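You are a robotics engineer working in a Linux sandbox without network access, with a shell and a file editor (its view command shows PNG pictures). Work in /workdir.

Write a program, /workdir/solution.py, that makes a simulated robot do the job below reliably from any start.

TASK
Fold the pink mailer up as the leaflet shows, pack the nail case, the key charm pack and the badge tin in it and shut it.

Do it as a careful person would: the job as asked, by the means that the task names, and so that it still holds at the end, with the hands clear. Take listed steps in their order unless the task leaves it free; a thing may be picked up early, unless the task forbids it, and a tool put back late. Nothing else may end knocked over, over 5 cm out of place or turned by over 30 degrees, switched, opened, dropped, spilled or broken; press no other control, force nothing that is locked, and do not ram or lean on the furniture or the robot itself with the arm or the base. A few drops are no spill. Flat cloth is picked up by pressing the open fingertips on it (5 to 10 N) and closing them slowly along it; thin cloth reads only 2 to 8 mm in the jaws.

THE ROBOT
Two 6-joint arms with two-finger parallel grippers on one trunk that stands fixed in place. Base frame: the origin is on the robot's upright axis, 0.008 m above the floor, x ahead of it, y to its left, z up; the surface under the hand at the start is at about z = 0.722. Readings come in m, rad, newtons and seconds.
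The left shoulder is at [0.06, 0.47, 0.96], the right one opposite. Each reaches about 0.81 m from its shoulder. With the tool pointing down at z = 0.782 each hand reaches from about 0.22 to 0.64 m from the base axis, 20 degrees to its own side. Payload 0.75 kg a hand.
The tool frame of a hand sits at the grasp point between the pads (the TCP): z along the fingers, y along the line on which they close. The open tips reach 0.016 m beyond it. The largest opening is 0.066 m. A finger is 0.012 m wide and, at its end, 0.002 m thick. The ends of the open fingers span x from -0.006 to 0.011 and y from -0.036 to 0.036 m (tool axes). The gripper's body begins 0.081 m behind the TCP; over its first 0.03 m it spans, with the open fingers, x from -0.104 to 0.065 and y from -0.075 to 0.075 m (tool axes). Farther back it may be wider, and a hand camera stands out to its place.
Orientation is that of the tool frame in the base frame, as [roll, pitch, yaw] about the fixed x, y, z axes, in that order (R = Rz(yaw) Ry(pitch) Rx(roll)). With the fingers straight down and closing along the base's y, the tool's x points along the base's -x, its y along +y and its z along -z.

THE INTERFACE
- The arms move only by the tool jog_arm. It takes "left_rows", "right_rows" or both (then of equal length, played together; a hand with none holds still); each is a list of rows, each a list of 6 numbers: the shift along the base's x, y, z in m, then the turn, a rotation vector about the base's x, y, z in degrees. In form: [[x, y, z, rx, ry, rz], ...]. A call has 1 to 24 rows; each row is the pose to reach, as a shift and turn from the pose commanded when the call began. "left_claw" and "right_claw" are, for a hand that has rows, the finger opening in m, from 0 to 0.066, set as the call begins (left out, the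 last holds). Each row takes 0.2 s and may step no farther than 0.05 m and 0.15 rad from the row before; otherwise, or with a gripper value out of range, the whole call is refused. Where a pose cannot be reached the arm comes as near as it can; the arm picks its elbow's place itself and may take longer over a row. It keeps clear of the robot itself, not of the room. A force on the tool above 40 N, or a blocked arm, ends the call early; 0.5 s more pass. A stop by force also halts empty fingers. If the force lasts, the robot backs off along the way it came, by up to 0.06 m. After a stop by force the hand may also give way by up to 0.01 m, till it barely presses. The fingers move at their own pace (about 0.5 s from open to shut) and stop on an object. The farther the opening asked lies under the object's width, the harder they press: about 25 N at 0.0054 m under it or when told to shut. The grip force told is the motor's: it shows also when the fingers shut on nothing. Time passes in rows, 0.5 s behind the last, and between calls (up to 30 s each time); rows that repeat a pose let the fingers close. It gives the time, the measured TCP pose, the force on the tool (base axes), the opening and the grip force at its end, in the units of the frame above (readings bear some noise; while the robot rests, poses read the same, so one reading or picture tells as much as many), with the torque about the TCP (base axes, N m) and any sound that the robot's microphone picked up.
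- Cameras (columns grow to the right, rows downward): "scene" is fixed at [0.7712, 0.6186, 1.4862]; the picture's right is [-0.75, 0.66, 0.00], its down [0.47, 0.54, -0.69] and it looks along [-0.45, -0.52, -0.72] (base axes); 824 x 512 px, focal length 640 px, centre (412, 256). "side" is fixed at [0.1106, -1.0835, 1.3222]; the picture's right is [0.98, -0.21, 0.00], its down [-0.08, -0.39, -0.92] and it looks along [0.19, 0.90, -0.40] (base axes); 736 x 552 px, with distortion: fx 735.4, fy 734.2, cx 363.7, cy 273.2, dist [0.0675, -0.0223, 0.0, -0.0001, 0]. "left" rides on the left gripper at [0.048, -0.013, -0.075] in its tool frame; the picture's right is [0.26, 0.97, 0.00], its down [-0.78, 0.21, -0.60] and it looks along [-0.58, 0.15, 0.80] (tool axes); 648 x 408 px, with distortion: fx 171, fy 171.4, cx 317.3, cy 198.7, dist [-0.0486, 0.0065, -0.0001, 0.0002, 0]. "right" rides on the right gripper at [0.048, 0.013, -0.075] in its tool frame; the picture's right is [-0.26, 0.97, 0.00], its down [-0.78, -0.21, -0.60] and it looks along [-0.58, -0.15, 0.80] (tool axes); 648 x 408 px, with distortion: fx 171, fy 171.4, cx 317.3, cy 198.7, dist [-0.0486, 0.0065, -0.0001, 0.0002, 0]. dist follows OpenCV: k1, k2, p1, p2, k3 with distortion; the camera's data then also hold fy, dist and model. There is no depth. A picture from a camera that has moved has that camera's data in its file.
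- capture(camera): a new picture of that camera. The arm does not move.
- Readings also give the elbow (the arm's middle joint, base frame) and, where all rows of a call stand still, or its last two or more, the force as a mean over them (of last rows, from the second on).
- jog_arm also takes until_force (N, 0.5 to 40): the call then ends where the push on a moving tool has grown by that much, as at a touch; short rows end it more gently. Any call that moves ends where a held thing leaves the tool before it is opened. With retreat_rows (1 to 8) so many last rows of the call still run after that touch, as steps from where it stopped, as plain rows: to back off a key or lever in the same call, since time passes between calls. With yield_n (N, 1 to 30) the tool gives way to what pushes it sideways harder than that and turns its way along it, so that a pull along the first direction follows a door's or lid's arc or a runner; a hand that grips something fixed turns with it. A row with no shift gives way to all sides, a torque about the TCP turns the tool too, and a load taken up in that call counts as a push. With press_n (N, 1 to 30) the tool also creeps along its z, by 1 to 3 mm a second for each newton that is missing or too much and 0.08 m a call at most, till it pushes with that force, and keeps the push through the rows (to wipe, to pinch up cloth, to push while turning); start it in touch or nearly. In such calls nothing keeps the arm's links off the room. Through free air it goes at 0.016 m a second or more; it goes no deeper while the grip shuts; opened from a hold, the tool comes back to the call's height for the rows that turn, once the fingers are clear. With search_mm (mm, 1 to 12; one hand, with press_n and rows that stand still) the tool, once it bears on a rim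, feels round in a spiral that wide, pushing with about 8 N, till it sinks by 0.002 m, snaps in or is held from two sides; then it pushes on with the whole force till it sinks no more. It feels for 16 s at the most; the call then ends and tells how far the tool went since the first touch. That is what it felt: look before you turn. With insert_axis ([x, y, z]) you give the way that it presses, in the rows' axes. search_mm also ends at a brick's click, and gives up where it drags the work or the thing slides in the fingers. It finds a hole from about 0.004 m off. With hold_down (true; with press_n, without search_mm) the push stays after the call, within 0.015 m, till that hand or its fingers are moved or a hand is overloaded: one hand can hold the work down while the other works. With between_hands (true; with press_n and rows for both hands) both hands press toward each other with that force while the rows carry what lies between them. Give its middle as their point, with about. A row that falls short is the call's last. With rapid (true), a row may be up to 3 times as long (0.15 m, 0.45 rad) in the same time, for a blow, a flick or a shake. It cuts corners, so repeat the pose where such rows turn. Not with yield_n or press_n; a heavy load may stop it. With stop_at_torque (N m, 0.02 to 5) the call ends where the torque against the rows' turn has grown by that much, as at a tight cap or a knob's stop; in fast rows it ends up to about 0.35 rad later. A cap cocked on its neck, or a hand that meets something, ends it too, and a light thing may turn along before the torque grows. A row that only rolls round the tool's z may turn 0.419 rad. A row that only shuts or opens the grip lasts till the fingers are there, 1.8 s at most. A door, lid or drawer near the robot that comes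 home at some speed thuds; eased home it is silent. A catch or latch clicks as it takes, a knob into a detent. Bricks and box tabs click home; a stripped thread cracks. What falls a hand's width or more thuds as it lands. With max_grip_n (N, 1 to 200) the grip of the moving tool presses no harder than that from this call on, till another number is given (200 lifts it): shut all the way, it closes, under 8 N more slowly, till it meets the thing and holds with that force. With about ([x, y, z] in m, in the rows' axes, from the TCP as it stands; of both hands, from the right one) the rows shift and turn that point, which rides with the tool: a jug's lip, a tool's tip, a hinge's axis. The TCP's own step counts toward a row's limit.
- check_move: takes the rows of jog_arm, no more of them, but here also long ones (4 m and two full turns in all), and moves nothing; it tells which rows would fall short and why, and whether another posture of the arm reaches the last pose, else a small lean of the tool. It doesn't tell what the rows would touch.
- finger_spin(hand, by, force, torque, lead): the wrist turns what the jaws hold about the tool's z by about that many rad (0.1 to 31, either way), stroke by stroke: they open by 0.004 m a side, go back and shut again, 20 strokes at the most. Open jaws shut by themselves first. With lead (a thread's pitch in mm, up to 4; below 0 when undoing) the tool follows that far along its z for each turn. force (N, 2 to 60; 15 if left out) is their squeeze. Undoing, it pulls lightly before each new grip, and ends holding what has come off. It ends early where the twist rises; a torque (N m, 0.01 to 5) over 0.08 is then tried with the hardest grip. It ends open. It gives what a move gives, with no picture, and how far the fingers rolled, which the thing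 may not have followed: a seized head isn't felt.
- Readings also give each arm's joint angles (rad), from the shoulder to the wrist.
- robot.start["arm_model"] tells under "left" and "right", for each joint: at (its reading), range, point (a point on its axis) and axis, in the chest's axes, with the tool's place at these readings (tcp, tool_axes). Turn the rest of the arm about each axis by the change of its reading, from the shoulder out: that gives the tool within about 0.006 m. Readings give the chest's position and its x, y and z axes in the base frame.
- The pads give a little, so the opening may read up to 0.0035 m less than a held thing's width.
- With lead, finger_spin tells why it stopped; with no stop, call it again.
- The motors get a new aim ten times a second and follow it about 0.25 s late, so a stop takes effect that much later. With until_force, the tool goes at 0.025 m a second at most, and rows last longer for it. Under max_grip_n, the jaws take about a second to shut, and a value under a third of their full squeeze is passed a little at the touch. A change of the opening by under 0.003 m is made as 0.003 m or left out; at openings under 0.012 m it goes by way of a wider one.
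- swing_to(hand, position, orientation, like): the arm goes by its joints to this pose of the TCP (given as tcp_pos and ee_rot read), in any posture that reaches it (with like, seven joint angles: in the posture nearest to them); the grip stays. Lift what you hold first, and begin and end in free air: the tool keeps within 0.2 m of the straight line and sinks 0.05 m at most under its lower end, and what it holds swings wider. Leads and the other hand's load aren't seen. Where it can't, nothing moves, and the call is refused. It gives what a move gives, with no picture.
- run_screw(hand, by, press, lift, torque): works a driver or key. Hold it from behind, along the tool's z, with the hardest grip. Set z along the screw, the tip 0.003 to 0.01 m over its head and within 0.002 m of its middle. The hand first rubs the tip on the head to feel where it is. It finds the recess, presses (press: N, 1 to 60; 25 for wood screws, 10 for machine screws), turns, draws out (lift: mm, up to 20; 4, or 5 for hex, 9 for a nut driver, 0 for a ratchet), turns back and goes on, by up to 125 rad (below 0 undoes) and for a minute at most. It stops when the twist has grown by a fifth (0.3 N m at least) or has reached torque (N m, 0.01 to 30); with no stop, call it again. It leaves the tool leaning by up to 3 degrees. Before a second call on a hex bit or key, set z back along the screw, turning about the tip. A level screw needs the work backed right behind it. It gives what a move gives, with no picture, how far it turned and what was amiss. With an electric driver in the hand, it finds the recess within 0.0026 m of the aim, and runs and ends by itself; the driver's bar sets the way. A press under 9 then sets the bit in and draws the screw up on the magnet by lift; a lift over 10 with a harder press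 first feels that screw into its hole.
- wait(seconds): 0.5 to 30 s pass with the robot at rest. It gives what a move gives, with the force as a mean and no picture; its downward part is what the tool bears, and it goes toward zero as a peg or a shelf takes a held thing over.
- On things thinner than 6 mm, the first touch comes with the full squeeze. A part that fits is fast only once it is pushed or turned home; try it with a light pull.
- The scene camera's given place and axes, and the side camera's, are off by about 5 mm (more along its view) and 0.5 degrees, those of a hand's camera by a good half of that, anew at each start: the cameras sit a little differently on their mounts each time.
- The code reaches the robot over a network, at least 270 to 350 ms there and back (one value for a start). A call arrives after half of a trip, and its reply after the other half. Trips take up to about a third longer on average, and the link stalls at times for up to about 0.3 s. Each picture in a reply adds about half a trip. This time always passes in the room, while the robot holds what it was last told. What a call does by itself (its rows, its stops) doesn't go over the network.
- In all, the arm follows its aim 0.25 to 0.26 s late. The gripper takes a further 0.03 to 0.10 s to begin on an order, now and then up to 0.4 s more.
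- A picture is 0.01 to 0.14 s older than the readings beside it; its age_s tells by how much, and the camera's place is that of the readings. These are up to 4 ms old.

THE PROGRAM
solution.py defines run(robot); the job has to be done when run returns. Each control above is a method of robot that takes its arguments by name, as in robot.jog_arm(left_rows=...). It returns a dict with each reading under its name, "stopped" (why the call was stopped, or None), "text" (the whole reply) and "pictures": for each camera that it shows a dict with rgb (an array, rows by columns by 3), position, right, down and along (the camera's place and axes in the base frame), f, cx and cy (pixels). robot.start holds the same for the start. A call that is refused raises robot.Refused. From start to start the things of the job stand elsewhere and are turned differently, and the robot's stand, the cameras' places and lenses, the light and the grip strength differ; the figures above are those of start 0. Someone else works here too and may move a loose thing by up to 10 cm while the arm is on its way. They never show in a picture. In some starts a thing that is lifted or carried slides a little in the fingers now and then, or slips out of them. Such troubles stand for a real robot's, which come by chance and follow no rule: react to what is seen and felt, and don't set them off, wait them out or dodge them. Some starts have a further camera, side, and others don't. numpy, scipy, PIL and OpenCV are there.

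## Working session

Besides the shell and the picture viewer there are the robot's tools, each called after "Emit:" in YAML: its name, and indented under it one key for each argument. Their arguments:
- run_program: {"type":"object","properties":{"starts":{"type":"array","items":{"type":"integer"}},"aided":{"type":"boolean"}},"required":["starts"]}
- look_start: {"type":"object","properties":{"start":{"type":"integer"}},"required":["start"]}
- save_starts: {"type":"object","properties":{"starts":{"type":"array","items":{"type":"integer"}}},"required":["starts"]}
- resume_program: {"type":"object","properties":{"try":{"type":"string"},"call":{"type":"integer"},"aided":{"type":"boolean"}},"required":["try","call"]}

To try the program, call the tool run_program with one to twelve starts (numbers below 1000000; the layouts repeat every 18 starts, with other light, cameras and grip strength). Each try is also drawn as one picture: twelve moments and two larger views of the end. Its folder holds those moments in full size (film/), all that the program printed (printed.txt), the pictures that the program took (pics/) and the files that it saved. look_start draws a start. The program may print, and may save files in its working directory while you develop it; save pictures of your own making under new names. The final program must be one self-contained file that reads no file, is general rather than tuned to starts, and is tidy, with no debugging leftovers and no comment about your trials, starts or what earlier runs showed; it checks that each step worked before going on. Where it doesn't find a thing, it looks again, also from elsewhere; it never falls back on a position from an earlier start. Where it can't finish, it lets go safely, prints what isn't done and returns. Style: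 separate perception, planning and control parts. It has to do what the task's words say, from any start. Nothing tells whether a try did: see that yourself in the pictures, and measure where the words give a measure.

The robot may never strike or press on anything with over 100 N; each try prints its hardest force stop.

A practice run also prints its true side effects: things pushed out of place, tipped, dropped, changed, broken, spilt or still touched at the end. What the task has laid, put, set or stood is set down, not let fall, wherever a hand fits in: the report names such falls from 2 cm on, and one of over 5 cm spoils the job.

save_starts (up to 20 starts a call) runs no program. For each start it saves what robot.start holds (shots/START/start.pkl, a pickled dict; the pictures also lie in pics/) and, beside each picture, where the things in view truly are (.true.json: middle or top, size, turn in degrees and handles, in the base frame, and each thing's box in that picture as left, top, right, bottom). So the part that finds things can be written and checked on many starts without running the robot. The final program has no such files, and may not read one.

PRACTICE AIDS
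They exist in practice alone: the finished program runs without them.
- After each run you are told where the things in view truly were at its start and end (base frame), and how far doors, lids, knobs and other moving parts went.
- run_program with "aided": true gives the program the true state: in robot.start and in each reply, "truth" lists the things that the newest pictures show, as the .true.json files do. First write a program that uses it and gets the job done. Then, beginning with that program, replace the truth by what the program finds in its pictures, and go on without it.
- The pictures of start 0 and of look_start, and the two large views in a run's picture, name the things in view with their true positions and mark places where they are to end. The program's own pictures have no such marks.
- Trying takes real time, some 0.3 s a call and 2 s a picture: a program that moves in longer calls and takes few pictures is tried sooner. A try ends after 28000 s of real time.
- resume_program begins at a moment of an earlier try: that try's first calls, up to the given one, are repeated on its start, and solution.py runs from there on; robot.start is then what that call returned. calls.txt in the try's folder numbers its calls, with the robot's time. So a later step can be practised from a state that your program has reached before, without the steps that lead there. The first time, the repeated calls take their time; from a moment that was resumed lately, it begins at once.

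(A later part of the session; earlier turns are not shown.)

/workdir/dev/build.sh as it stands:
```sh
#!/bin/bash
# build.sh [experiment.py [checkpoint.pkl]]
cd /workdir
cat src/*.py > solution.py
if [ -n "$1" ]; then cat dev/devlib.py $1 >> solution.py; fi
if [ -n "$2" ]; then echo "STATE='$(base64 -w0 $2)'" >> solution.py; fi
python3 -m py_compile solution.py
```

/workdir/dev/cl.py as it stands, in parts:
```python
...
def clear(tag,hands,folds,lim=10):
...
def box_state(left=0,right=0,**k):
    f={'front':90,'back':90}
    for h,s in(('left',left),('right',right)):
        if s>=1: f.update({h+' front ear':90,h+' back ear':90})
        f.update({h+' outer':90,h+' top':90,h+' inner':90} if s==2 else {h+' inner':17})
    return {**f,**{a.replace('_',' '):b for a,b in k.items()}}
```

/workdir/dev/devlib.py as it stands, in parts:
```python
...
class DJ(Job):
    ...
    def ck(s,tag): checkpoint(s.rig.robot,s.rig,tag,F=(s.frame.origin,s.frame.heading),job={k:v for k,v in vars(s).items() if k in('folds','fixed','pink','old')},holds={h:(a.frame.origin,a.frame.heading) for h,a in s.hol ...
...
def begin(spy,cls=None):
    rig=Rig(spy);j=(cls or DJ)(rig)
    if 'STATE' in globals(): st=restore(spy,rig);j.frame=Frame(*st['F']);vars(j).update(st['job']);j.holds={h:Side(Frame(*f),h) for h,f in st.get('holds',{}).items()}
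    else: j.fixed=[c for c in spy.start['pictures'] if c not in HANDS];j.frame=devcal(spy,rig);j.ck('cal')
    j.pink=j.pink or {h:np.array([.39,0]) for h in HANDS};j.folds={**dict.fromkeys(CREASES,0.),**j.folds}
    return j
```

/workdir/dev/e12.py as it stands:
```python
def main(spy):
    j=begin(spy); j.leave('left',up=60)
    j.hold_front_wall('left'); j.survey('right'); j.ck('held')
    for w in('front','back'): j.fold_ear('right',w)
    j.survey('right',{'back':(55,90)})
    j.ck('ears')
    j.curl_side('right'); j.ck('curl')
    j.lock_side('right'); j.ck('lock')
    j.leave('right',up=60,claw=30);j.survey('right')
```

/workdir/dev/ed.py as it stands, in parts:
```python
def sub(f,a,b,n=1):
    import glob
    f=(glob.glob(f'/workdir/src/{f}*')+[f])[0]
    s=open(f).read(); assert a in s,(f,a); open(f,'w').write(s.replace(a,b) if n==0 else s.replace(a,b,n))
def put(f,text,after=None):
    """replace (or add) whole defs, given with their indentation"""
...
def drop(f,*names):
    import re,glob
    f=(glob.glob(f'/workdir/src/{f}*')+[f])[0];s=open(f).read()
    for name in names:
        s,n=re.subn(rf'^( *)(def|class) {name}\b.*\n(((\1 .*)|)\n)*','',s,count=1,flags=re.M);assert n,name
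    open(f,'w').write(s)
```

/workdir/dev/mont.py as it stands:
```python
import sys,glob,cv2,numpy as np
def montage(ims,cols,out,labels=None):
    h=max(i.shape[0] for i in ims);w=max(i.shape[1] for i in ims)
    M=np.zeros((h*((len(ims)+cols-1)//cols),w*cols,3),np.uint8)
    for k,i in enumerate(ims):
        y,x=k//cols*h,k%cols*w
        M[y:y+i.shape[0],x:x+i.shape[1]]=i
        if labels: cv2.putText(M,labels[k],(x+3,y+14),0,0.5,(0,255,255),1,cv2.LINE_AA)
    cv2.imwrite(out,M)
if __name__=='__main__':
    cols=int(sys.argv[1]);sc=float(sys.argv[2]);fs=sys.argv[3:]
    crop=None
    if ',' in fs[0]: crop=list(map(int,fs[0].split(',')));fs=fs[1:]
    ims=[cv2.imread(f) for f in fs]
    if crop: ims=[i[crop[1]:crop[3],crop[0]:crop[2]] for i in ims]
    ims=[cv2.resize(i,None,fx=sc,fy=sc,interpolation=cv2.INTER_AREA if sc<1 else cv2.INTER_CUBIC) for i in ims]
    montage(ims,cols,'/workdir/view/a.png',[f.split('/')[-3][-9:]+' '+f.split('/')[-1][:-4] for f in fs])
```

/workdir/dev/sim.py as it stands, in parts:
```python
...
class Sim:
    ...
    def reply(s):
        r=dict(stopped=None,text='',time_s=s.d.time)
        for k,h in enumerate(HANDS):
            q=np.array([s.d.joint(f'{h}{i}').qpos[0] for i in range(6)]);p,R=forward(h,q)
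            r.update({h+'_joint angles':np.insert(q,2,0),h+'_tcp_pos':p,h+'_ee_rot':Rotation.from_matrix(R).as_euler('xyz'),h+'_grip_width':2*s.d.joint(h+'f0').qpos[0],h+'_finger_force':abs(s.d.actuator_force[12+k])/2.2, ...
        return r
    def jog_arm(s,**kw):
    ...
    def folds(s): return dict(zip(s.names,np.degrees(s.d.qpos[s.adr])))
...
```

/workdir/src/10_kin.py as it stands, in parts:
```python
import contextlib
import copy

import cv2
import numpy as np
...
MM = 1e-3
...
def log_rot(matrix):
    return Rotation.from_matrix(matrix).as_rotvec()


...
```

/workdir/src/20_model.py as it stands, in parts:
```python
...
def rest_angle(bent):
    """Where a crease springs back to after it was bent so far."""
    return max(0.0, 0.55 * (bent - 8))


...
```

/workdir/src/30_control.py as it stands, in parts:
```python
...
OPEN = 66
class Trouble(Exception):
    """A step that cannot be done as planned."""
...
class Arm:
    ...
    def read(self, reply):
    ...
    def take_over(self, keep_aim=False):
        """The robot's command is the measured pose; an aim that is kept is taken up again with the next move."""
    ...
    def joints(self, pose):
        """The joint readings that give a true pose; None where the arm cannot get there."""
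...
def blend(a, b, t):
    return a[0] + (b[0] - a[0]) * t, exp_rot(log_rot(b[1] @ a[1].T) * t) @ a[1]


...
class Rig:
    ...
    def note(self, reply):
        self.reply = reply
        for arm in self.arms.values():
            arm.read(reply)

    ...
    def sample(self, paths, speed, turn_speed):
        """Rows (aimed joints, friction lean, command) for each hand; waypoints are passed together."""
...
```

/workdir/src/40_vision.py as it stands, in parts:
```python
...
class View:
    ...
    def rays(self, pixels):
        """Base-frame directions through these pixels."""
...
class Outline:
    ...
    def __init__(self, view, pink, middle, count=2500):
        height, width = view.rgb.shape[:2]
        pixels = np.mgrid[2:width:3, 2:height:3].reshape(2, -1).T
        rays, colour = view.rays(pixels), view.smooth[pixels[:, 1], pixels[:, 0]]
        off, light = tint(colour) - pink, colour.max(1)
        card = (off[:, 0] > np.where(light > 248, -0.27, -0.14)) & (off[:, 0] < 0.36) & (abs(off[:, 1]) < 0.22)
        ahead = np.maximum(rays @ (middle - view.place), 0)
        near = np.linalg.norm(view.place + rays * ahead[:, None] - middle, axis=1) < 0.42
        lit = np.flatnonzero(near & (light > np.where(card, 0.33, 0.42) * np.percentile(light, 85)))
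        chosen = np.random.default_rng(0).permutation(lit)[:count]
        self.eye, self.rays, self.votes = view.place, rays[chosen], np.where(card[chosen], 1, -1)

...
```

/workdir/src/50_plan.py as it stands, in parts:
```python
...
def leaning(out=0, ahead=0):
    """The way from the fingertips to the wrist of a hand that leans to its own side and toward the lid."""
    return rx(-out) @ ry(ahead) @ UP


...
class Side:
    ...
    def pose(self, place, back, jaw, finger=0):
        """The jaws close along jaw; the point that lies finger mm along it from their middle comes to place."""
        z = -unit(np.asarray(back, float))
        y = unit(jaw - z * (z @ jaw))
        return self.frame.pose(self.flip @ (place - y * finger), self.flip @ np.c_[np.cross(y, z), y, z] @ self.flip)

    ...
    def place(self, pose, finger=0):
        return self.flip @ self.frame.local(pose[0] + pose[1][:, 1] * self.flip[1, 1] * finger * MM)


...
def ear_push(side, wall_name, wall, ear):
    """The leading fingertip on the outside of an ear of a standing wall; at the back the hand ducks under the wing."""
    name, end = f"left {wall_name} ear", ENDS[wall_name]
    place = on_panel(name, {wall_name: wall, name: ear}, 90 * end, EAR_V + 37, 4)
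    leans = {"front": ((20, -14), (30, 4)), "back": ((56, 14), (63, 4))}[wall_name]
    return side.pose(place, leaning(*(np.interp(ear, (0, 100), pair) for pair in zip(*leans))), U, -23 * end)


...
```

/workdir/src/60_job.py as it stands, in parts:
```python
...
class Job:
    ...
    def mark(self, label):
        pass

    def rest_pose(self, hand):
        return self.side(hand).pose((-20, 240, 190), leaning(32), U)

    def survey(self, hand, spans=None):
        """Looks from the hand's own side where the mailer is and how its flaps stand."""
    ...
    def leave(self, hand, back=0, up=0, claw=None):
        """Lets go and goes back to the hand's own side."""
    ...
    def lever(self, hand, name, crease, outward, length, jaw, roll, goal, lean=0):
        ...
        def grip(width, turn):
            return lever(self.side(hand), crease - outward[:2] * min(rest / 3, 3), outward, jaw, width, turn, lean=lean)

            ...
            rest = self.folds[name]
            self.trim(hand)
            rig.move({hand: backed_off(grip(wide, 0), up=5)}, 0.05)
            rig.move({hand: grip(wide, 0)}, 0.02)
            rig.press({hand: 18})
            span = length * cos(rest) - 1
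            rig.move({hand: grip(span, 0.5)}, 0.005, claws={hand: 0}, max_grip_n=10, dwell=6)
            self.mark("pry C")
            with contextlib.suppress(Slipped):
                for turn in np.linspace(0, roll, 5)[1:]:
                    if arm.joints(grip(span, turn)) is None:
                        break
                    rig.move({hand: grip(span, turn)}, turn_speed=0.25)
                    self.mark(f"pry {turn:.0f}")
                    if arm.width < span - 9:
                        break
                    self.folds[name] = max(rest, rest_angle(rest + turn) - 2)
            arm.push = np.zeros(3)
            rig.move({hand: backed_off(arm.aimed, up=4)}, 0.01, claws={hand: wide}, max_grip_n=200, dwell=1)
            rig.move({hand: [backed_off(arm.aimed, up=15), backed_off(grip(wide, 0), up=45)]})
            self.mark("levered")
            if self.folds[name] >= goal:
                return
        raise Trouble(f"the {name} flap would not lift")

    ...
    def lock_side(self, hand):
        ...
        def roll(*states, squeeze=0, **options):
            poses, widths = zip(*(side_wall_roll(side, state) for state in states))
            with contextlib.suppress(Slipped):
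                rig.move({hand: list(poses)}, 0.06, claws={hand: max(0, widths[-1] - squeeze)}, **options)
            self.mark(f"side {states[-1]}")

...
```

Emit:
resume_program:
  try: "025_start8"
  call: 188
  aided: true

```text
start 8: the program ran to its end; ended at 388 s after 11 calls; force stops 0; side effects: order box front is still touched; picture: runs/028_start8/film.png
truly, at the start (base frame, m): pink mailer middle [0.322, 0.01, 0.737], turned -88.0 degrees; nail case middle [0.356, -0.318, 0.744], turned 114.0 degrees; pink mailer inside top [0.326, 0.01, 0.739], turned -88.0 degrees; key charm pack middle [0.466, -0.349, 0.745], turned 92.0 degrees; badge tin middle [0.431, 0.263, 0.745], turned 9.0 degrees; pink mailer right inner wall middle [0.33, -0.189, 0.737], turned to 0.0 degrees (shut 90.0, open 0.0); pink mailer right wall top middle [0.328, -0.155, 0.737], turned to 0.0 degrees (shut 90.0, open 0.0); pink mailer right outer wall middle [0.327, -0.12, 0.737], turned to -0.0 degrees (shut 90.0, open 0.0); pink mailer front wall middle [0.232, 0.006, 0.737], turned to -0.0 degrees (shut 90.0, open 0.0); pink mailer right front ear middle [0.238, -0.115, 0.737], turned to -0.0 degrees (shut 90.0, open 0.0); pink mailer left front ear middle [0.228, 0.127, 0.737], turned to -0.0 degrees (shut 90.0, open 0.0); pink mailer left outer wall middle [0.316, 0.14, 0.737], turned to -0.0 degrees (shut 90.0, open 0.0); pink mailer right back ear middle [0.416, -0.108, 0.737], turned to 0.0 degrees (shut 90.0, open 0.0); pink mailer left wall top middle [0.315, 0.175, 0.737], turned to 0.0 degrees (shut 90.0, open 0.0); pink mailer back wall middle [0.412, 0.014, 0.737], turned to -0.0 degrees (shut 90.0, open 0.0); pink mailer left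 back ear middle [0.406, 0.135, 0.737], turned to 0.0 degrees (shut 90.0, open 0.0)
truly, at the end (base frame, m): pink mailer middle [0.416, 0.007, 0.737], turned -93.0 degrees; nail case middle [0.356, -0.318, 0.744], turned 114.0 degrees; pink mailer inside top [0.42, 0.007, 0.739], turned -93.0 degrees; key charm pack middle [0.466, -0.349, 0.745], turned 92.0 degrees; badge tin middle [0.438, 0.272, 0.745], turned 14.0 degrees; pink mailer left front ear middle [0.357, 0.131, 0.767], turned to -2.5 degrees (shut 90.0, open 0.0); pink mailer front wall middle [0.352, 0.01, 0.768], turned to 81.2 degrees (shut 90.0, open 0.0); pink mailer right front ear middle [0.346, -0.111, 0.767], turned to -2.5 degrees (shut 90.0, open 0.0); pink mailer left outer wall middle [0.422, 0.137, 0.737], turned to 0.0 degrees (shut 90.0, open 0.0); pink mailer left wall top middle [0.423, 0.172, 0.737], turned to -0.2 degrees (shut 90.0, open 0.0); pink mailer left back ear middle [0.486, 0.125, 0.767], turned to 3.3 degrees (shut 90.0, open 0.0); pink mailer back wall middle [0.482, 0.004, 0.768], turned to 76.1 degrees (shut 90.0, open 0.0); pink mailer left inner wall middle [0.425, 0.205, 0.746], turned to 16.8 degrees (shut 90.0, open 0.0); pink mailer right outer wall middle [0.41, -0.123, 0.737], turned to 0.2 degrees (shut 90.0, open 0.0); pink mailer right wall top middle [0.408, -0.158, 0.738], turned to -0.0 degrees (shut 90.0, open 0.0); pink mailer right inner wall middle [0.407, -0.19, 0.747], turned to 16.7 degrees (shut 90.0, open 0.0)
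truly, parts that move: pink mailer right inner wall turns from 90 (shut) to 0 (open) degrees: 0 at the start, 0 to 16.7 on the way, 16.7 at the end; pink mailer right wall top turns from 90 (shut) to 0 (open) degrees: 0 at the start, 0 to 0 on the way, -0 at the end; pink mailer right outer wall turns from 90 (shut) to 0 (open) degrees: -0 at the start, -0 to 0.2 on the way, 0.2 at the end; pink mailer front wall turns from 90 (shut) to 0 (open) degrees: -0 at the start, -0 to 81.3 on the way, 81.2 at the end; pink mailer right front ear turns from 90 (shut) to 0 (open) degrees: -0 at the start, -2.5 to -0 on the way, -2.5 at the end; pink mailer left front ear turns from 90 (shut) to 0 (open) degrees: -0 at the start, -2.5 to -0 on the way, -2.5 at the end; pink mailer left outer wall turns from 90 (shut) to 0 (open) degrees: -0 at the start, -0 to -0 on the way, 0 at the end; pink mailer right back ear turns from 90 (shut) to 0 (open) degrees: 0 at the start, -9 to 0 on the way, -9 at the end
```

```bash
cd /workdir && dev/o 200
```

```text
== runs/028_start8
196 front held t381 (416,7,-3) fw=81 | l w2 q33 F[ 3 -4 14] e[1 1 1]
198 survey [204.0, 0.93] d[-6.5 -2.8 -0. ] -0.6 (416,7,-3) 
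CHECKPOINT held call 198
Traceback (most recent call last):
 File "solution.py", line 1176, in run
 try: main(spy)
  ~~~~^^^^^
 File "solution.py", line 1229, in main
 for w in('front','back'): j.fold_ear('right',w)
     ~~~~~~~~~~^^^^^^^^^^^
 File "solution.py", line 1086, in fold_ear
 self.rig.move({hand: path}, 0.08)
 ~~~~~~~~~~~~~^^^^^^^^^^^^^^^^^^^^
 File "solution.py", line 409, in move
 rows = {h: r + r[-1:] * dwell for h, r in self.sample(paths, speed, turn_speed).items()}
        ~~~~~~~~~~~^^^^^^^^^^^^^^^^^^^^^^^^^^
 File "solution.py", line 390, in sample
 raise Trouble(f"the {h} hand cannot reach {np.round(goal[h][0], 3)}")
<run_path>.Trouble: the right hand cannot reach [ 0.3 -0.1 0.8]
```

```bash
cd /workdir && python3 - <<'E'
exec(open('dev/ed.py').read())
sub('50','((20, -14), (30, 4))','((6, -10), (28, 5))')
E
cat > /tmp/k.py <<'E'
exec(open('/workdir/dev/cl.py').read())
w='front';n=f'left {w} ear'
for a in(-32,0,50,80,105): clear(f'{w} push {a}',{'left':(ear_push(L,w,82,a),46)},{**box_state(front=82,back=82),n:max(a,0)})
E
python3 /tmp/k.py; dev/build.sh dev/e12.py runs/025_start8/ck_held.pkl
```

```text
front push -32 lq[112 10 29 22] Lf0/Lfront ear:8
front push 0 lq[111  9 29 26] Lf0/Lfront ear:-6
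front push 50 lq[108 -20 29 60] Lf0/Lfront ear:-9
front push 80 lq[104 -35 33 76] Lf0/Lfront ear:-4 Lf1/front:9 Lf1/Lfront ear:9
front push 105 lq[101 -43 36 84] Lf0/Lfront ear:-2 Lf1/front:0 Lf1/Lfront ear:5
```

Emit:
resume_program:
  try: "025_start8"
  call: 188
  aided: true

```text
start 8: the program ran to its end; ended at 397 s after 16 calls; force stops 0; side effects: order box front is still touched; order box right front ear is still touched; picture: runs/029_start8/film.png
truly, at the start (base frame, m): pink mailer middle [0.322, 0.01, 0.737], turned -88.0 degrees; nail case middle [0.356, -0.318, 0.744], turned 114.0 degrees; pink mailer inside top [0.326, 0.01, 0.739], turned -88.0 degrees; key charm pack middle [0.466, -0.349, 0.745], turned 92.0 degrees; badge tin middle [0.431, 0.263, 0.745], turned 9.0 degrees; pink mailer right inner wall middle [0.33, -0.189, 0.737], turned to 0.0 degrees (shut 90.0, open 0.0); pink mailer right wall top middle [0.328, -0.155, 0.737], turned to 0.0 degrees (shut 90.0, open 0.0); pink mailer right outer wall middle [0.327, -0.12, 0.737], turned to -0.0 degrees (shut 90.0, open 0.0); pink mailer front wall middle [0.232, 0.006, 0.737], turned to -0.0 degrees (shut 90.0, open 0.0); pink mailer right front ear middle [0.238, -0.115, 0.737], turned to -0.0 degrees (shut 90.0, open 0.0); pink mailer left front ear middle [0.228, 0.127, 0.737], turned to -0.0 degrees (shut 90.0, open 0.0); pink mailer left outer wall middle [0.316, 0.14, 0.737], turned to -0.0 degrees (shut 90.0, open 0.0); pink mailer right back ear middle [0.416, -0.108, 0.737], turned to 0.0 degrees (shut 90.0, open 0.0); pink mailer left wall top middle [0.315, 0.175, 0.737], turned to 0.0 degrees (shut 90.0, open 0.0); pink mailer back wall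 middle [0.412, 0.014, 0.737], turned to -0.0 degrees (shut 90.0, open 0.0); pink mailer left back ear middle [0.406, 0.135, 0.737], turned to 0.0 degrees (shut 90.0, open 0.0)
truly, at the end (base frame, m): pink mailer middle [0.416, 0.009, 0.737], turned -92.0 degrees; nail case middle [0.356, -0.318, 0.744], turned 114.0 degrees; pink mailer inside top [0.42, 0.009, 0.739], turned -92.0 degrees; key charm pack middle [0.466, -0.349, 0.745], turned 92.0 degrees; badge tin middle [0.438, 0.272, 0.745], turned 14.0 degrees; pink mailer right front ear middle [0.355, -0.058, 0.768], turned to 172.0 degrees (shut 90.0, open 0.0); pink mailer left front ear middle [0.355, 0.132, 0.767], turned to -2.5 degrees (shut 90.0, open 0.0); pink mailer front wall middle [0.353, 0.011, 0.768], turned to 82.2 degrees (shut 90.0, open 0.0); pink mailer right outer wall middle [0.413, -0.121, 0.737], turned to 0.0 degrees (shut 90.0, open 0.0); pink mailer left outer wall middle [0.42, 0.139, 0.737], turned to 0.0 degrees (shut 90.0, open 0.0); pink mailer right wall top middle [0.412, -0.156, 0.737], turned to -0.0 degrees (shut 90.0, open 0.0); pink mailer left wall top middle [0.421, 0.174, 0.737], turned to -0.2 degrees (shut 90.0, open 0.0); pink mailer right inner wall middle [0.411, -0.189, 0.746], turned to 16.7 degrees (shut 90.0, open 0.0); pink mailer right back ear middle [0.484, -0.114, 0.765], turned to -9.0 degrees (shut 90.0, open 0.0); pink mailer left back ear middle [0.485, 0.128, 0.767], turned to 3.3 degrees (shut 90.0, open 0.0); pink mailer left inner wall middle [0.422, 0.207, 0.746], turned to 16.8 degrees (shut 90.0, open 0.0)
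truly, parts that move: pink mailer right inner wall turns from 90 (shut) to 0 (open) degrees: 0 at the start, 0 to 16.7 on the way, 16.7 at the end; pink mailer right wall top turns from 90 (shut) to 0 (open) degrees: 0 at the start, 0 to 0 on the way, -0 at the end; pink mailer right outer wall turns from 90 (shut) to 0 (open) degrees: -0 at the start, -0 to 0.1 on the way, 0 at the end; pink mailer front wall turns from 90 (shut) to 0 (open) degrees: -0 at the start, -0 to 82.2 on the way, 82.2 at the end; pink mailer right front ear turns from 90 (shut) to 0 (open) degrees: -0 at the start, -2.5 to 172 on the way, 172 at the end; pink mailer left front ear turns from 90 (shut) to 0 (open) degrees: -0 at the start, -2.5 to -0 on the way, -2.5 at the end; pink mailer left outer wall turns from 90 (shut) to 0 (open) degrees: -0 at the start, -0 to -0 on the way, 0 at the end; pink mailer right back ear turns from 90 (shut) to 0 (open) degrees: 0 at the start, -9 to 0 on the way, -9 at the end
```

```bash
cd /workdir && dev/o 200
```

```text
== runs/029_start8
196 front held t381 (415,7,-3) fw=81 | l w2 q33 F[ 1 -1 12] e[0 2 1]
198 survey [209.0, 0.92] d[-6.6 -3.2 -0. ] -0.8 (415,7,-3) 
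CHECKPOINT held call 198
201 front ear pushed t391 (418,10,-1) rfe=107 | l w2 q34 F[ 1 -3 11] e[1 2 1] r w46 q0 F[-10 -10 4] e[ 1 -2 -1]
NOTE 204 ['stopped in row 1 (right hand): the held thing left the tool; the commanded pose is now the measured one']
Traceback (most recent call last):
 File "solution.py", line 1176, in run
 try: main(spy)
  ~~~~^^^^^
 File "solution.py", line 1229, in main
 for w in('front','back'): j.fold_ear('right',w)
     ~~~~~~~~~~^^^^^^^^^^^
 File "solution.py", line 1090, in fold_ear
 self.rig.move({hand: ear_pinch(side, wall, angle, width)}, 0.06, claws={hand: width})
 ~~~~~~~~~~~~~^^^^^^^^^^^^^^^^^^^^^^^^^^^^^^^^^^^^^^^^^^^^^^^^^^^^^^^^^^^^^^^^^^^^^^^^
 File "solution.py", line 425, in move
 raise (Slipped if "left the tool" in why else Trouble)(why)
<run_path>.Slipped: stopped in row 1 (right hand): the held thing left the tool; the commanded pose is now the measured one
```

```bash
cd /workdir && cat > /tmp/p.py <<'E'
exec(open('dev/ed.py').read())
put('30','''
    def move(self, paths, speed=0.15, turn_speed=0.65, claws=None, dwell=0, holding=False, **options):
        """Takes each hand's fingertips through its poses; the claws (mm) are set as the move begins."""
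        paths = {h: [p] if isinstance(p, tuple) else list(p) for h, p in paths.items()}
        claws, moving = claws or {}, list(paths)
        for h, arm in self.arms.items():
            if h in claws or arm.slack:
                paths.setdefault(h, [arm.aimed])
        rows = {h: r + r[-1:] * dwell for h, r in self.sample(paths, speed, turn_speed).items()}
        openings = {h + "_claw": round(float(np.clip(width, 0, OPEN)) * MM, 4) for h, width in claws.items()}
        again = True
        while any(rows.values()):
            why = self.play({h: r[:24] for h, r in rows.items()}, {**options, **(openings if again else {})})
            again = "left the tool" in why and not holding
            if again:
                rows = self.rest_of(rows, why)
            elif why:
                for hand, arm in self.arms.items():
                    arm.take_over(keep_aim=hand not in moving)
                raise Trouble(why)
            else:
                rows = {h: r[24:] for h, r in rows.items()}

    def play(self, rows, options):
        """One jog; gives why it ended early, if it did."""
        for h, own in rows.items():
            tcp, tool = self[h].command
            options[h + "_rows"] = [np.r_[p - tcp, np.degrees(log_rot(r @ tool.T))].tolist() for _, _, (p, r) in own]
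        try:
            self.note(self.robot.jog_arm(**options))
        except self.robot.Refused as refusal:
            raise Trouble(f"a move was refused: {refusal}") from refusal
        for h, own in rows.items():
            self[h].aim, self[h].lean, self[h].command = own[-1]
            self[h].slack = False
        return self.reply["stopped"] or ("a hand fell short" if "out of reach" in self.reply["text"] else "")

    def rest_of(self, rows, why):
        """The rows that go on from a stop, for both hands, since it set both commands to the measured poses."""
        told = re.search(r"row (\\d+)", why)
        rows = {h: r[min(int(told[1]) if told else 24, len(r)) - 1:] for h, r in rows.items()}
        count = max(map(len, rows.values()))
        for h, arm in self.arms.items():
            own = rows.get(h, [(arm.aim, arm.lean, arm.command)] * count)
            arm.command = (arm.tcp, arm.tool)
            rows[h] = [(*own[0][:2], blend(arm.command, own[0][2], share)) for share in (0.34, 0.67)] + own
        return rows
''')
drop('30','Slipped')
sub('10','import contextlib\nimport copy\n','import contextlib\nimport copy\nimport re\n')
sub('60','''            with contextlib.suppress(Slipped):
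                for turn in np.linspace(0, roll, 5)[1:]:
                    if arm.joints(grip(span, turn)) is None:
                        break
                    rig.move({hand: grip(span, turn)}, turn_speed=0.25)
                    self.mark(f"pry {turn:.0f}")
                    if arm.width < span - 9:
                        break
                    self.folds[name] = max(rest, rest_angle(rest + turn) - 2)
''','''            for turn in np.linspace(0, roll, 5)[1:]:
                if arm.joints(grip(span, turn)) is None:
                    break
                rig.move({hand: grip(span, turn)}, turn_speed=0.25)
                self.mark(f"pry {turn:.0f}")
                if arm.width < span - 9:
                    break
                self.folds[name] = max(rest, rest_angle(rest + turn) - 2)
''')
sub('60','''            with contextlib.suppress(Slipped):
                rig.move({hand: list(poses)}''','''            rig.move({hand: list(poses)}''')
E
python3 /tmp/p.py; grep -n Slipped src/*; dev/build.sh dev/e12.py runs/025_start8/ck_held.pkl
```

```text
(no output)
```

Emit:
resume_program:
  try: "025_start8"
  call: 188
  aided: true

```text
start 8: the program ran to its end; ended at 452 s after 48 calls; force stops 0; side effects: order box front is still touched; picture: runs/030_start8/film.png
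truly, at the start (base frame, m): pink mailer middle [0.322, 0.01, 0.737], turned -88.0 degrees; nail case middle [0.356, -0.318, 0.744], turned 114.0 degrees; pink mailer inside top [0.326, 0.01, 0.739], turned -88.0 degrees; key charm pack middle [0.466, -0.349, 0.745], turned 92.0 degrees; badge tin middle [0.431, 0.263, 0.745], turned 9.0 degrees; pink mailer right inner wall middle [0.33, -0.189, 0.737], turned to 0.0 degrees (shut 90.0, open 0.0); pink mailer right wall top middle [0.328, -0.155, 0.737], turned to 0.0 degrees (shut 90.0, open 0.0); pink mailer right outer wall middle [0.327, -0.12, 0.737], turned to -0.0 degrees (shut 90.0, open 0.0); pink mailer front wall middle [0.232, 0.006, 0.737], turned to -0.0 degrees (shut 90.0, open 0.0); pink mailer right front ear middle [0.238, -0.115, 0.737], turned to -0.0 degrees (shut 90.0, open 0.0); pink mailer left front ear middle [0.228, 0.127, 0.737], turned to -0.0 degrees (shut 90.0, open 0.0); pink mailer left outer wall middle [0.316, 0.14, 0.737], turned to -0.0 degrees (shut 90.0, open 0.0); pink mailer right back ear middle [0.416, -0.108, 0.737], turned to 0.0 degrees (shut 90.0, open 0.0); pink mailer left wall top middle [0.315, 0.175, 0.737], turned to 0.0 degrees (shut 90.0, open 0.0); pink mailer back wall middle [0.412, 0.014, 0.737], turned to -0.0 degrees (shut 90.0, open 0.0); pink mailer left back ear middle [0.406, 0.135, 0.737], turned to 0.0 degrees (shut 90.0, open 0.0)
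truly, at the end (base frame, m): pink mailer middle [0.416, 0.008, 0.737], turned -92.0 degrees; nail case middle [0.356, -0.318, 0.744], turned 114.0 degrees; pink mailer inside top [0.42, 0.008, 0.739], turned -92.0 degrees; key charm pack middle [0.466, -0.349, 0.745], turned 92.0 degrees; badge tin middle [0.438, 0.272, 0.745], turned 14.0 degrees; pink mailer left front ear middle [0.361, 0.131, 0.767], turned to -2.5 degrees (shut 90.0, open 0.0); pink mailer front wall middle [0.357, 0.01, 0.769], turned to 89.6 degrees (shut 90.0, open 0.0); pink mailer left outer wall middle [0.422, 0.138, 0.737], turned to 0.2 degrees (shut 90.0, open 0.0); pink mailer left wall top middle [0.423, 0.173, 0.738], turned to -0.2 degrees (shut 90.0, open 0.0); pink mailer left back ear middle [0.484, 0.126, 0.767], turned to 3.3 degrees (shut 90.0, open 0.0); pink mailer back wall middle [0.481, 0.005, 0.768], turned to 79.3 degrees (shut 90.0, open 0.0); pink mailer left inner wall middle [0.424, 0.206, 0.746], turned to 16.8 degrees (shut 90.0, open 0.0); pink mailer left lid wing middle [0.502, 0.115, 0.856], turned to 0.0 degrees (shut 90.0, open 0.0); pink mailer right inner wall middle [0.411, -0.127, 0.822], turned to 20.2 degrees (shut 90.0, open 0.0); pink mailer right front ear middle [0.379, -0.084, 0.768], turned to 93.9 degrees (shut 90.0, open 0.0); pink mailer lid middle [0.498, 0.005, 0.856], turned to -0.4 degrees (shut 90.0, open 0.0)
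truly, parts that move: pink mailer right inner wall turns from 90 (shut) to 0 (open) degrees: 0 at the start, 0 to 40.9 on the way, 20.2 at the end; pink mailer right wall top turns from 90 (shut) to 0 (open) degrees: 0 at the start, -3.3 to 62.2 on the way, 31.2 at the end; pink mailer right outer wall turns from 90 (shut) to 0 (open) degrees: -0 at the start, -0 to 90.5 on the way, 49.2 at the end; pink mailer front wall turns from 90 (shut) to 0 (open) degrees: -0 at the start, -0 to 89.6 on the way, 89.6 at the end; pink mailer right front ear turns from 90 (shut) to 0 (open) degrees: -0 at the start, -2.5 to 172 on the way, 93.9 at the end; pink mailer left front ear turns from 90 (shut) to 0 (open) degrees: -0 at the start, -2.5 to -0 on the way, -2.5 at the end; pink mailer left outer wall turns from 90 (shut) to 0 (open) degrees: -0 at the start, -0 to 0.2 on the way, 0.2 at the end; pink mailer right back ear turns from 90 (shut) to 0 (open) degrees: 0 at the start, -9 to 167.7 on the way, 89.4 at the end
```

```bash
cd /workdir && dev/o 200
```

```text
== runs/030_start8
196 front held t381 (416,7,-3) fw=81 | l w2 q33 F[ 1 -1 12] e[0 1 1]
198 survey [204.0, 0.91] d[-6.8 -2.6 -0. ] -0.4 (416,7,-3) 
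CHECKPOINT held call 198
201 front ear pushed t391 (419,10,0) rfe=109 | l w2 q33 F[ 3 -4 12] e[1 1 1] r w46 q0 F[-11 -10 4] e[ 1 -1 -1]
205 ear pinched t396 (417,9,-2) bw=76 fw=83 rfe=172 | l w2 q33 F[ 4 -4 14] e[2 2 1] r w8 q15 F[14 12 -4] e[ 2 -1 -2]
210 back ear pushed t408 (417,9,-2) fw=81 rbe=102 rfe=94 | l w2 q33 F[ 4 -4 12] e[1 2 1] r w46 q0 F[-3 -2 5] e[2 1 2]
214 ear pinched t412 (416,8,-2) bw=89 rbe=167 | l w2 q33 F[ 2 -3 13] e[1 2 1] r w8 q1 F[-13 -8 8] e[ 1 -1 1]
218 survey [202.0, 0.87] d[-6.7 -3.9 -0. ] -0.7 rfe:88/94 (415,7,-3) bw=81 rbe=89
CHECKPOINT ears call 218
222 side gripped t428 (415,7,-3) riw=22 | l w2 q32 F[ 3 -4 12] e[0 2 1] r w7 q32 F[-11 -5 10] e[0 0 0]
224 side lifted t432 (416,8,-2 tilt1) riw=5 row=80 rwt=-3 | l w2 q33 F[ 4 -6 13] e[0 2 1] r w2 q33 F[-12 -15 0] e[ 0 -4 1]
227 side (84, 0, 15, 17) t437 (416,8,-2) fw=90 riw=26 rwt=6 | l w2 q33 F[-7 7 11] e[1 2 1] r w60 q0 F[2 2 7] e[1 1 2]
229 side (90, 65, 15, 17) t439 (416,8,-2) rbe=92 riw=41 row=90 rwt=37 | l w2 q33 F[-6 7 11] e[1 2 1] r w60 q1 F[ -9 -17 6] e[1 0 4]
231 side (90, 90, 20, 17) t441 (416,8,-2) rbe=95 rwt=62 | l w2 q33 F[-7 7 10] e[1 2 1] r w60 q0 F[ -6 -11 8] e[1 3 6]
233 side (42, 40, 17, 50) t445 (416,8,-2) rbe=89 riw=20 row=49 rwt=31 | l w2 q33 F[-6 7 11] e[1 2 1] r w60 q0 F[ 7 14 -5] e[ 1 2 -2]
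236 survey [102.0, 0.77] d[104.3 96.7 -0. ] 29.4 rfe:87/94 (416,8,-2) 
CHECKPOINT curl call 236
Traceback (most recent call last):
 File "solution.py", line 1192, in run
 try: main(spy)
  ~~~~^^^^^
 File "solution.py", line 1249, in main
 j.lock_side('right'); j.ck('lock')
 ~~~~~~~~~~~^^^^^^^^^
 File "solution.py", line 1147, in lock_side
 self.approach(hand, side_wall_roll(side, (30, 40, 15))[0], OPEN)
 ~~~~~~~~~~~~~^^^^^^^^^^^^^^^^^^^^^^^^^^^^^^^^^^^^^^^^^^^^^^^^^^^
 File "solution.py", line 949, in approach
 self.rig.travel({hand: [(rest, pose[1]), over, near]}, {hand: claw}, dwell=1)
 ~~~~~~~~~~~~~~~^^^^^^^^^^^^^^^^^^^^^^^^^^^^^^^^^^^^^^^^^^^^^^^^^^^^^^^^^^^^^^
 File "solution.py", line 452, in travel
 raise Trouble(f"the {hand} hand cannot reach its work")
<run_path>.Trouble: the right hand cannot reach its work
```

```bash
cd /workdir && python3 dev/mont.py 2 1 runs/030_start8/c{218,236}_right.png
```

```text
(no output)
```

View /workdir/view/a.png

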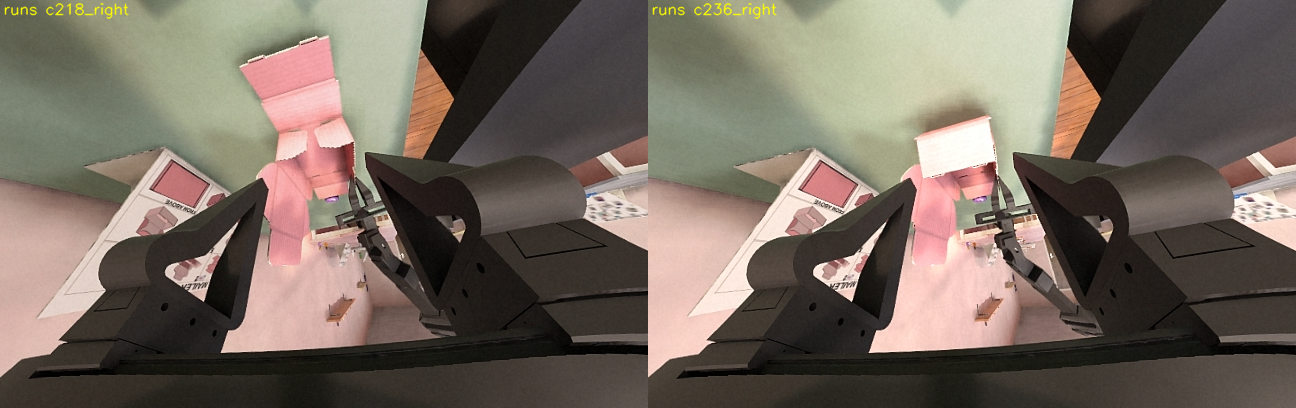

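```bash
cd /workdir && cat > /tmp/p.py <<'E'
exec(open('dev/ed.py').read())
sub('60','pose((-20, 240, 190), leaning(32), U)','pose((-25, 195, 235), leaning(8), U)')
sub('40','''        ahead = np.maximum(rays @ (middle - view.place), 0)
        near = np.linalg.norm(view.place + rays * ahead[:, None] - middle, axis=1) < 0.42
        lit = np.flatnonzero(near & (light''','''        ahead = (middle[2] - view.place[2]) / np.minimum(rays[:, 2], -1e-3)
        near = np.linalg.norm(view.place + rays * ahead[:, None] - middle, axis=1) < 0.45
        near &= colour.min(1) < 225
        lit = np.flatnonzero(near & (light''')
E
python3 /tmp/p.py
python3 - <<'E'
import pickle
a=pickle.load(open('/workdir/runs/030_start8/ck_curl.pkl','rb'));b=pickle.load(open('/workdir/runs/030_start8/ck_ears.pkl','rb'));a['F']=b['F'];pickle.dump(a,open('/workdir/runs/030_start8/ck_curl.pkl','wb'))
E
cat > dev/e13.py <<'E'
def main(spy):
    j=begin(spy)
    j.lock_side('right'); j.ck('lock')
    j.leave('right',up=60,claw=30);j.folds.update({'right '+n:90 for n in('outer','top','inner')});j.survey('right');j.mark('end');j.ck('end')
E
dev/build.sh dev/e13.py runs/030_start8/ck_curl.pkl
```

```text
(no output)
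```

Emit:
resume_program:
  try: "030_start8"
  call: 236
  aided: true

```text
start 8: the program ran to its end; ended at 487 s after 22 calls; force stops 0; side effects: order box front is still touched; picture: runs/031_start8/film.png
truly, at the start (base frame, m): pink mailer middle [0.322, 0.01, 0.737], turned -88.0 degrees; nail case middle [0.356, -0.318, 0.744], turned 114.0 degrees; pink mailer inside top [0.326, 0.01, 0.739], turned -88.0 degrees; key charm pack middle [0.466, -0.349, 0.745], turned 92.0 degrees; badge tin middle [0.431, 0.263, 0.745], turned 9.0 degrees; pink mailer right inner wall middle [0.33, -0.189, 0.737], turned to 0.0 degrees (shut 90.0, open 0.0); pink mailer right wall top middle [0.328, -0.155, 0.737], turned to 0.0 degrees (shut 90.0, open 0.0); pink mailer right outer wall middle [0.327, -0.12, 0.737], turned to -0.0 degrees (shut 90.0, open 0.0); pink mailer front wall middle [0.232, 0.006, 0.737], turned to -0.0 degrees (shut 90.0, open 0.0); pink mailer right front ear middle [0.238, -0.115, 0.737], turned to -0.0 degrees (shut 90.0, open 0.0); pink mailer left front ear middle [0.228, 0.127, 0.737], turned to -0.0 degrees (shut 90.0, open 0.0); pink mailer left outer wall middle [0.316, 0.14, 0.737], turned to -0.0 degrees (shut 90.0, open 0.0); pink mailer right back ear middle [0.416, -0.108, 0.737], turned to 0.0 degrees (shut 90.0, open 0.0); pink mailer left wall top middle [0.315, 0.175, 0.737], turned to 0.0 degrees (shut 90.0, open 0.0); pink mailer back wall middle [0.412, 0.014, 0.737], turned to -0.0 degrees (shut 90.0, open 0.0); pink mailer left back ear middle [0.406, 0.135, 0.737], turned to 0.0 degrees (shut 90.0, open 0.0)
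truly, at the end (base frame, m): pink mailer middle [0.416, 0.007, 0.738], turned -92.0 degrees; nail case middle [0.356, -0.318, 0.744], turned 114.0 degrees; pink mailer inside top [0.42, 0.007, 0.739], turned -92.0 degrees; key charm pack middle [0.466, -0.349, 0.745], turned 92.0 degrees; badge tin middle [0.438, 0.272, 0.745], turned 14.0 degrees; pink mailer left front ear middle [0.361, 0.131, 0.767], turned to -2.5 degrees (shut 90.0, open 0.0); pink mailer front wall middle [0.357, 0.01, 0.769], turned to 89.4 degrees (shut 90.0, open 0.0); pink mailer left outer wall middle [0.422, 0.137, 0.737], turned to 0.4 degrees (shut 90.0, open 0.0); pink mailer left wall top middle [0.423, 0.172, 0.737], turned to -0.2 degrees (shut 90.0, open 0.0); pink mailer left back ear middle [0.484, 0.126, 0.767], turned to 3.3 degrees (shut 90.0, open 0.0); pink mailer back wall middle [0.481, 0.004, 0.769], turned to 80.6 degrees (shut 90.0, open 0.0); pink mailer left inner wall middle [0.425, 0.205, 0.746], turned to 16.8 degrees (shut 90.0, open 0.0); pink mailer left lid wing middle [0.5, 0.114, 0.857], turned to 0.0 degrees (shut 90.0, open 0.0); pink mailer right front ear middle [0.38, -0.087, 0.769], turned to 89.5 degrees (shut 90.0, open 0.0); pink mailer lid middle [0.496, 0.004, 0.857], turned to -0.4 degrees (shut 90.0, open 0.0); pink mailer right inner wall middle [0.412, -0.102, 0.808], turned to 65.7 degrees (shut 90.0, open 0.0)
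truly, parts that move: pink mailer right inner wall turns from 90 (shut) to 0 (open) degrees: 0 at the start, 0 to 117.8 on the way, 65.7 at the end; pink mailer right wall top turns from 90 (shut) to 0 (open) degrees: 0 at the start, -3.3 to 67.6 on the way, 53.8 at the end; pink mailer right outer wall turns from 90 (shut) to 0 (open) degrees: -0 at the start, -0 to 90.5 on the way, 88.4 at the end; pink mailer front wall turns from 90 (shut) to 0 (open) degrees: -0 at the start, -0 to 89.8 on the way, 89.4 at the end; pink mailer right front ear turns from 90 (shut) to 0 (open) degrees: -0 at the start, -2.5 to 172 on the way, 89.5 at the end; pink mailer left front ear turns from 90 (shut) to 0 (open) degrees: -0 at the start, -2.5 to -0 on the way, -2.5 at the end; pink mailer left outer wall turns from 90 (shut) to 0 (open) degrees: -0 at the start, -0 to 0.4 on the way, 0.4 at the end; pink mailer right back ear turns from 90 (shut) to 0 (open) degrees: 0 at the start, -9 to 167.7 on the way, 89.2 at the end
```

```bash
cd /workdir && dev/o 200
```

```text
== runs/031_start8
239 side (90, 70, 28) t461 (416,8,-2) rbe=94 riw=36 row=90 rwt=59 | l w2 q33 F[-6 7 11] e[1 1 1] r w66 q0 F[ -9 -12 6] e[1 0 3]
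241 side (90, 80, 34) t463 (416,8,-2) rbe=96 riw=42 rwt=68 | l w2 q34 F[-6 8 10] e[1 1 1] r w49 q0 F[ -9 -15 3] e[2 0 5]
243 side (90, 85, 46) t465 (416,8,-2) riw=60 | l w2 q33 F[-6 7 11] e[1 2 1] r w41 q0 F[ -9 -13 5] e[2 1 5]
NOTE 244 ['stopped in row 1 (right hand): the held thing left the tool; the commanded pose is now the measured one']
246 side (90, 88, 58) t469 (417,9,-2) rbe=92 riw=80 rwt=63 | l w2 q33 F[-4 6 5] e[1 2 1] r w31 q2 F[ -7 -13 0] e[4 1 6]
248 side (90, 90, 70) t471 (417,9,-2) rbe=89 rfe=91 riw=98 row=89 rwt=58 | l w2 q33 F[-2 3 3] e[2 2 1] r w22 q3 F[7 7 1] e[4 1 7]
NOTE 249 ['stopped in row 2 (right hand): the held thing left the tool; the commanded pose is now the measured one']
251 side (90, 90, 80) t475 (418,9,-2) riw=106 | l w2 q33 F[-2 3 2] e[2 2 1] r w16 q2 F[ 2 2 -9] e[3 1 8]
253 side (90, 90, 90) t477 (419,9,-1) riw=118 rwt=62 | l w2 q32 F[-1 3 3] e[3 2 1] r w8 q32 F[11 14 -1] e[5 2 8]
CHECKPOINT lock call 253
257 survey [217.0, 0.89] d[-9.9 -3.6 -0. ] -1.5 ri:90/66 (417,7,-2) rfe=90 riw=66 rwt=54
258 end t486 (417,7,-2) | l w2 q33 F[-1 3 3] e[1 1 1]
CHECKPOINT end call 258
```

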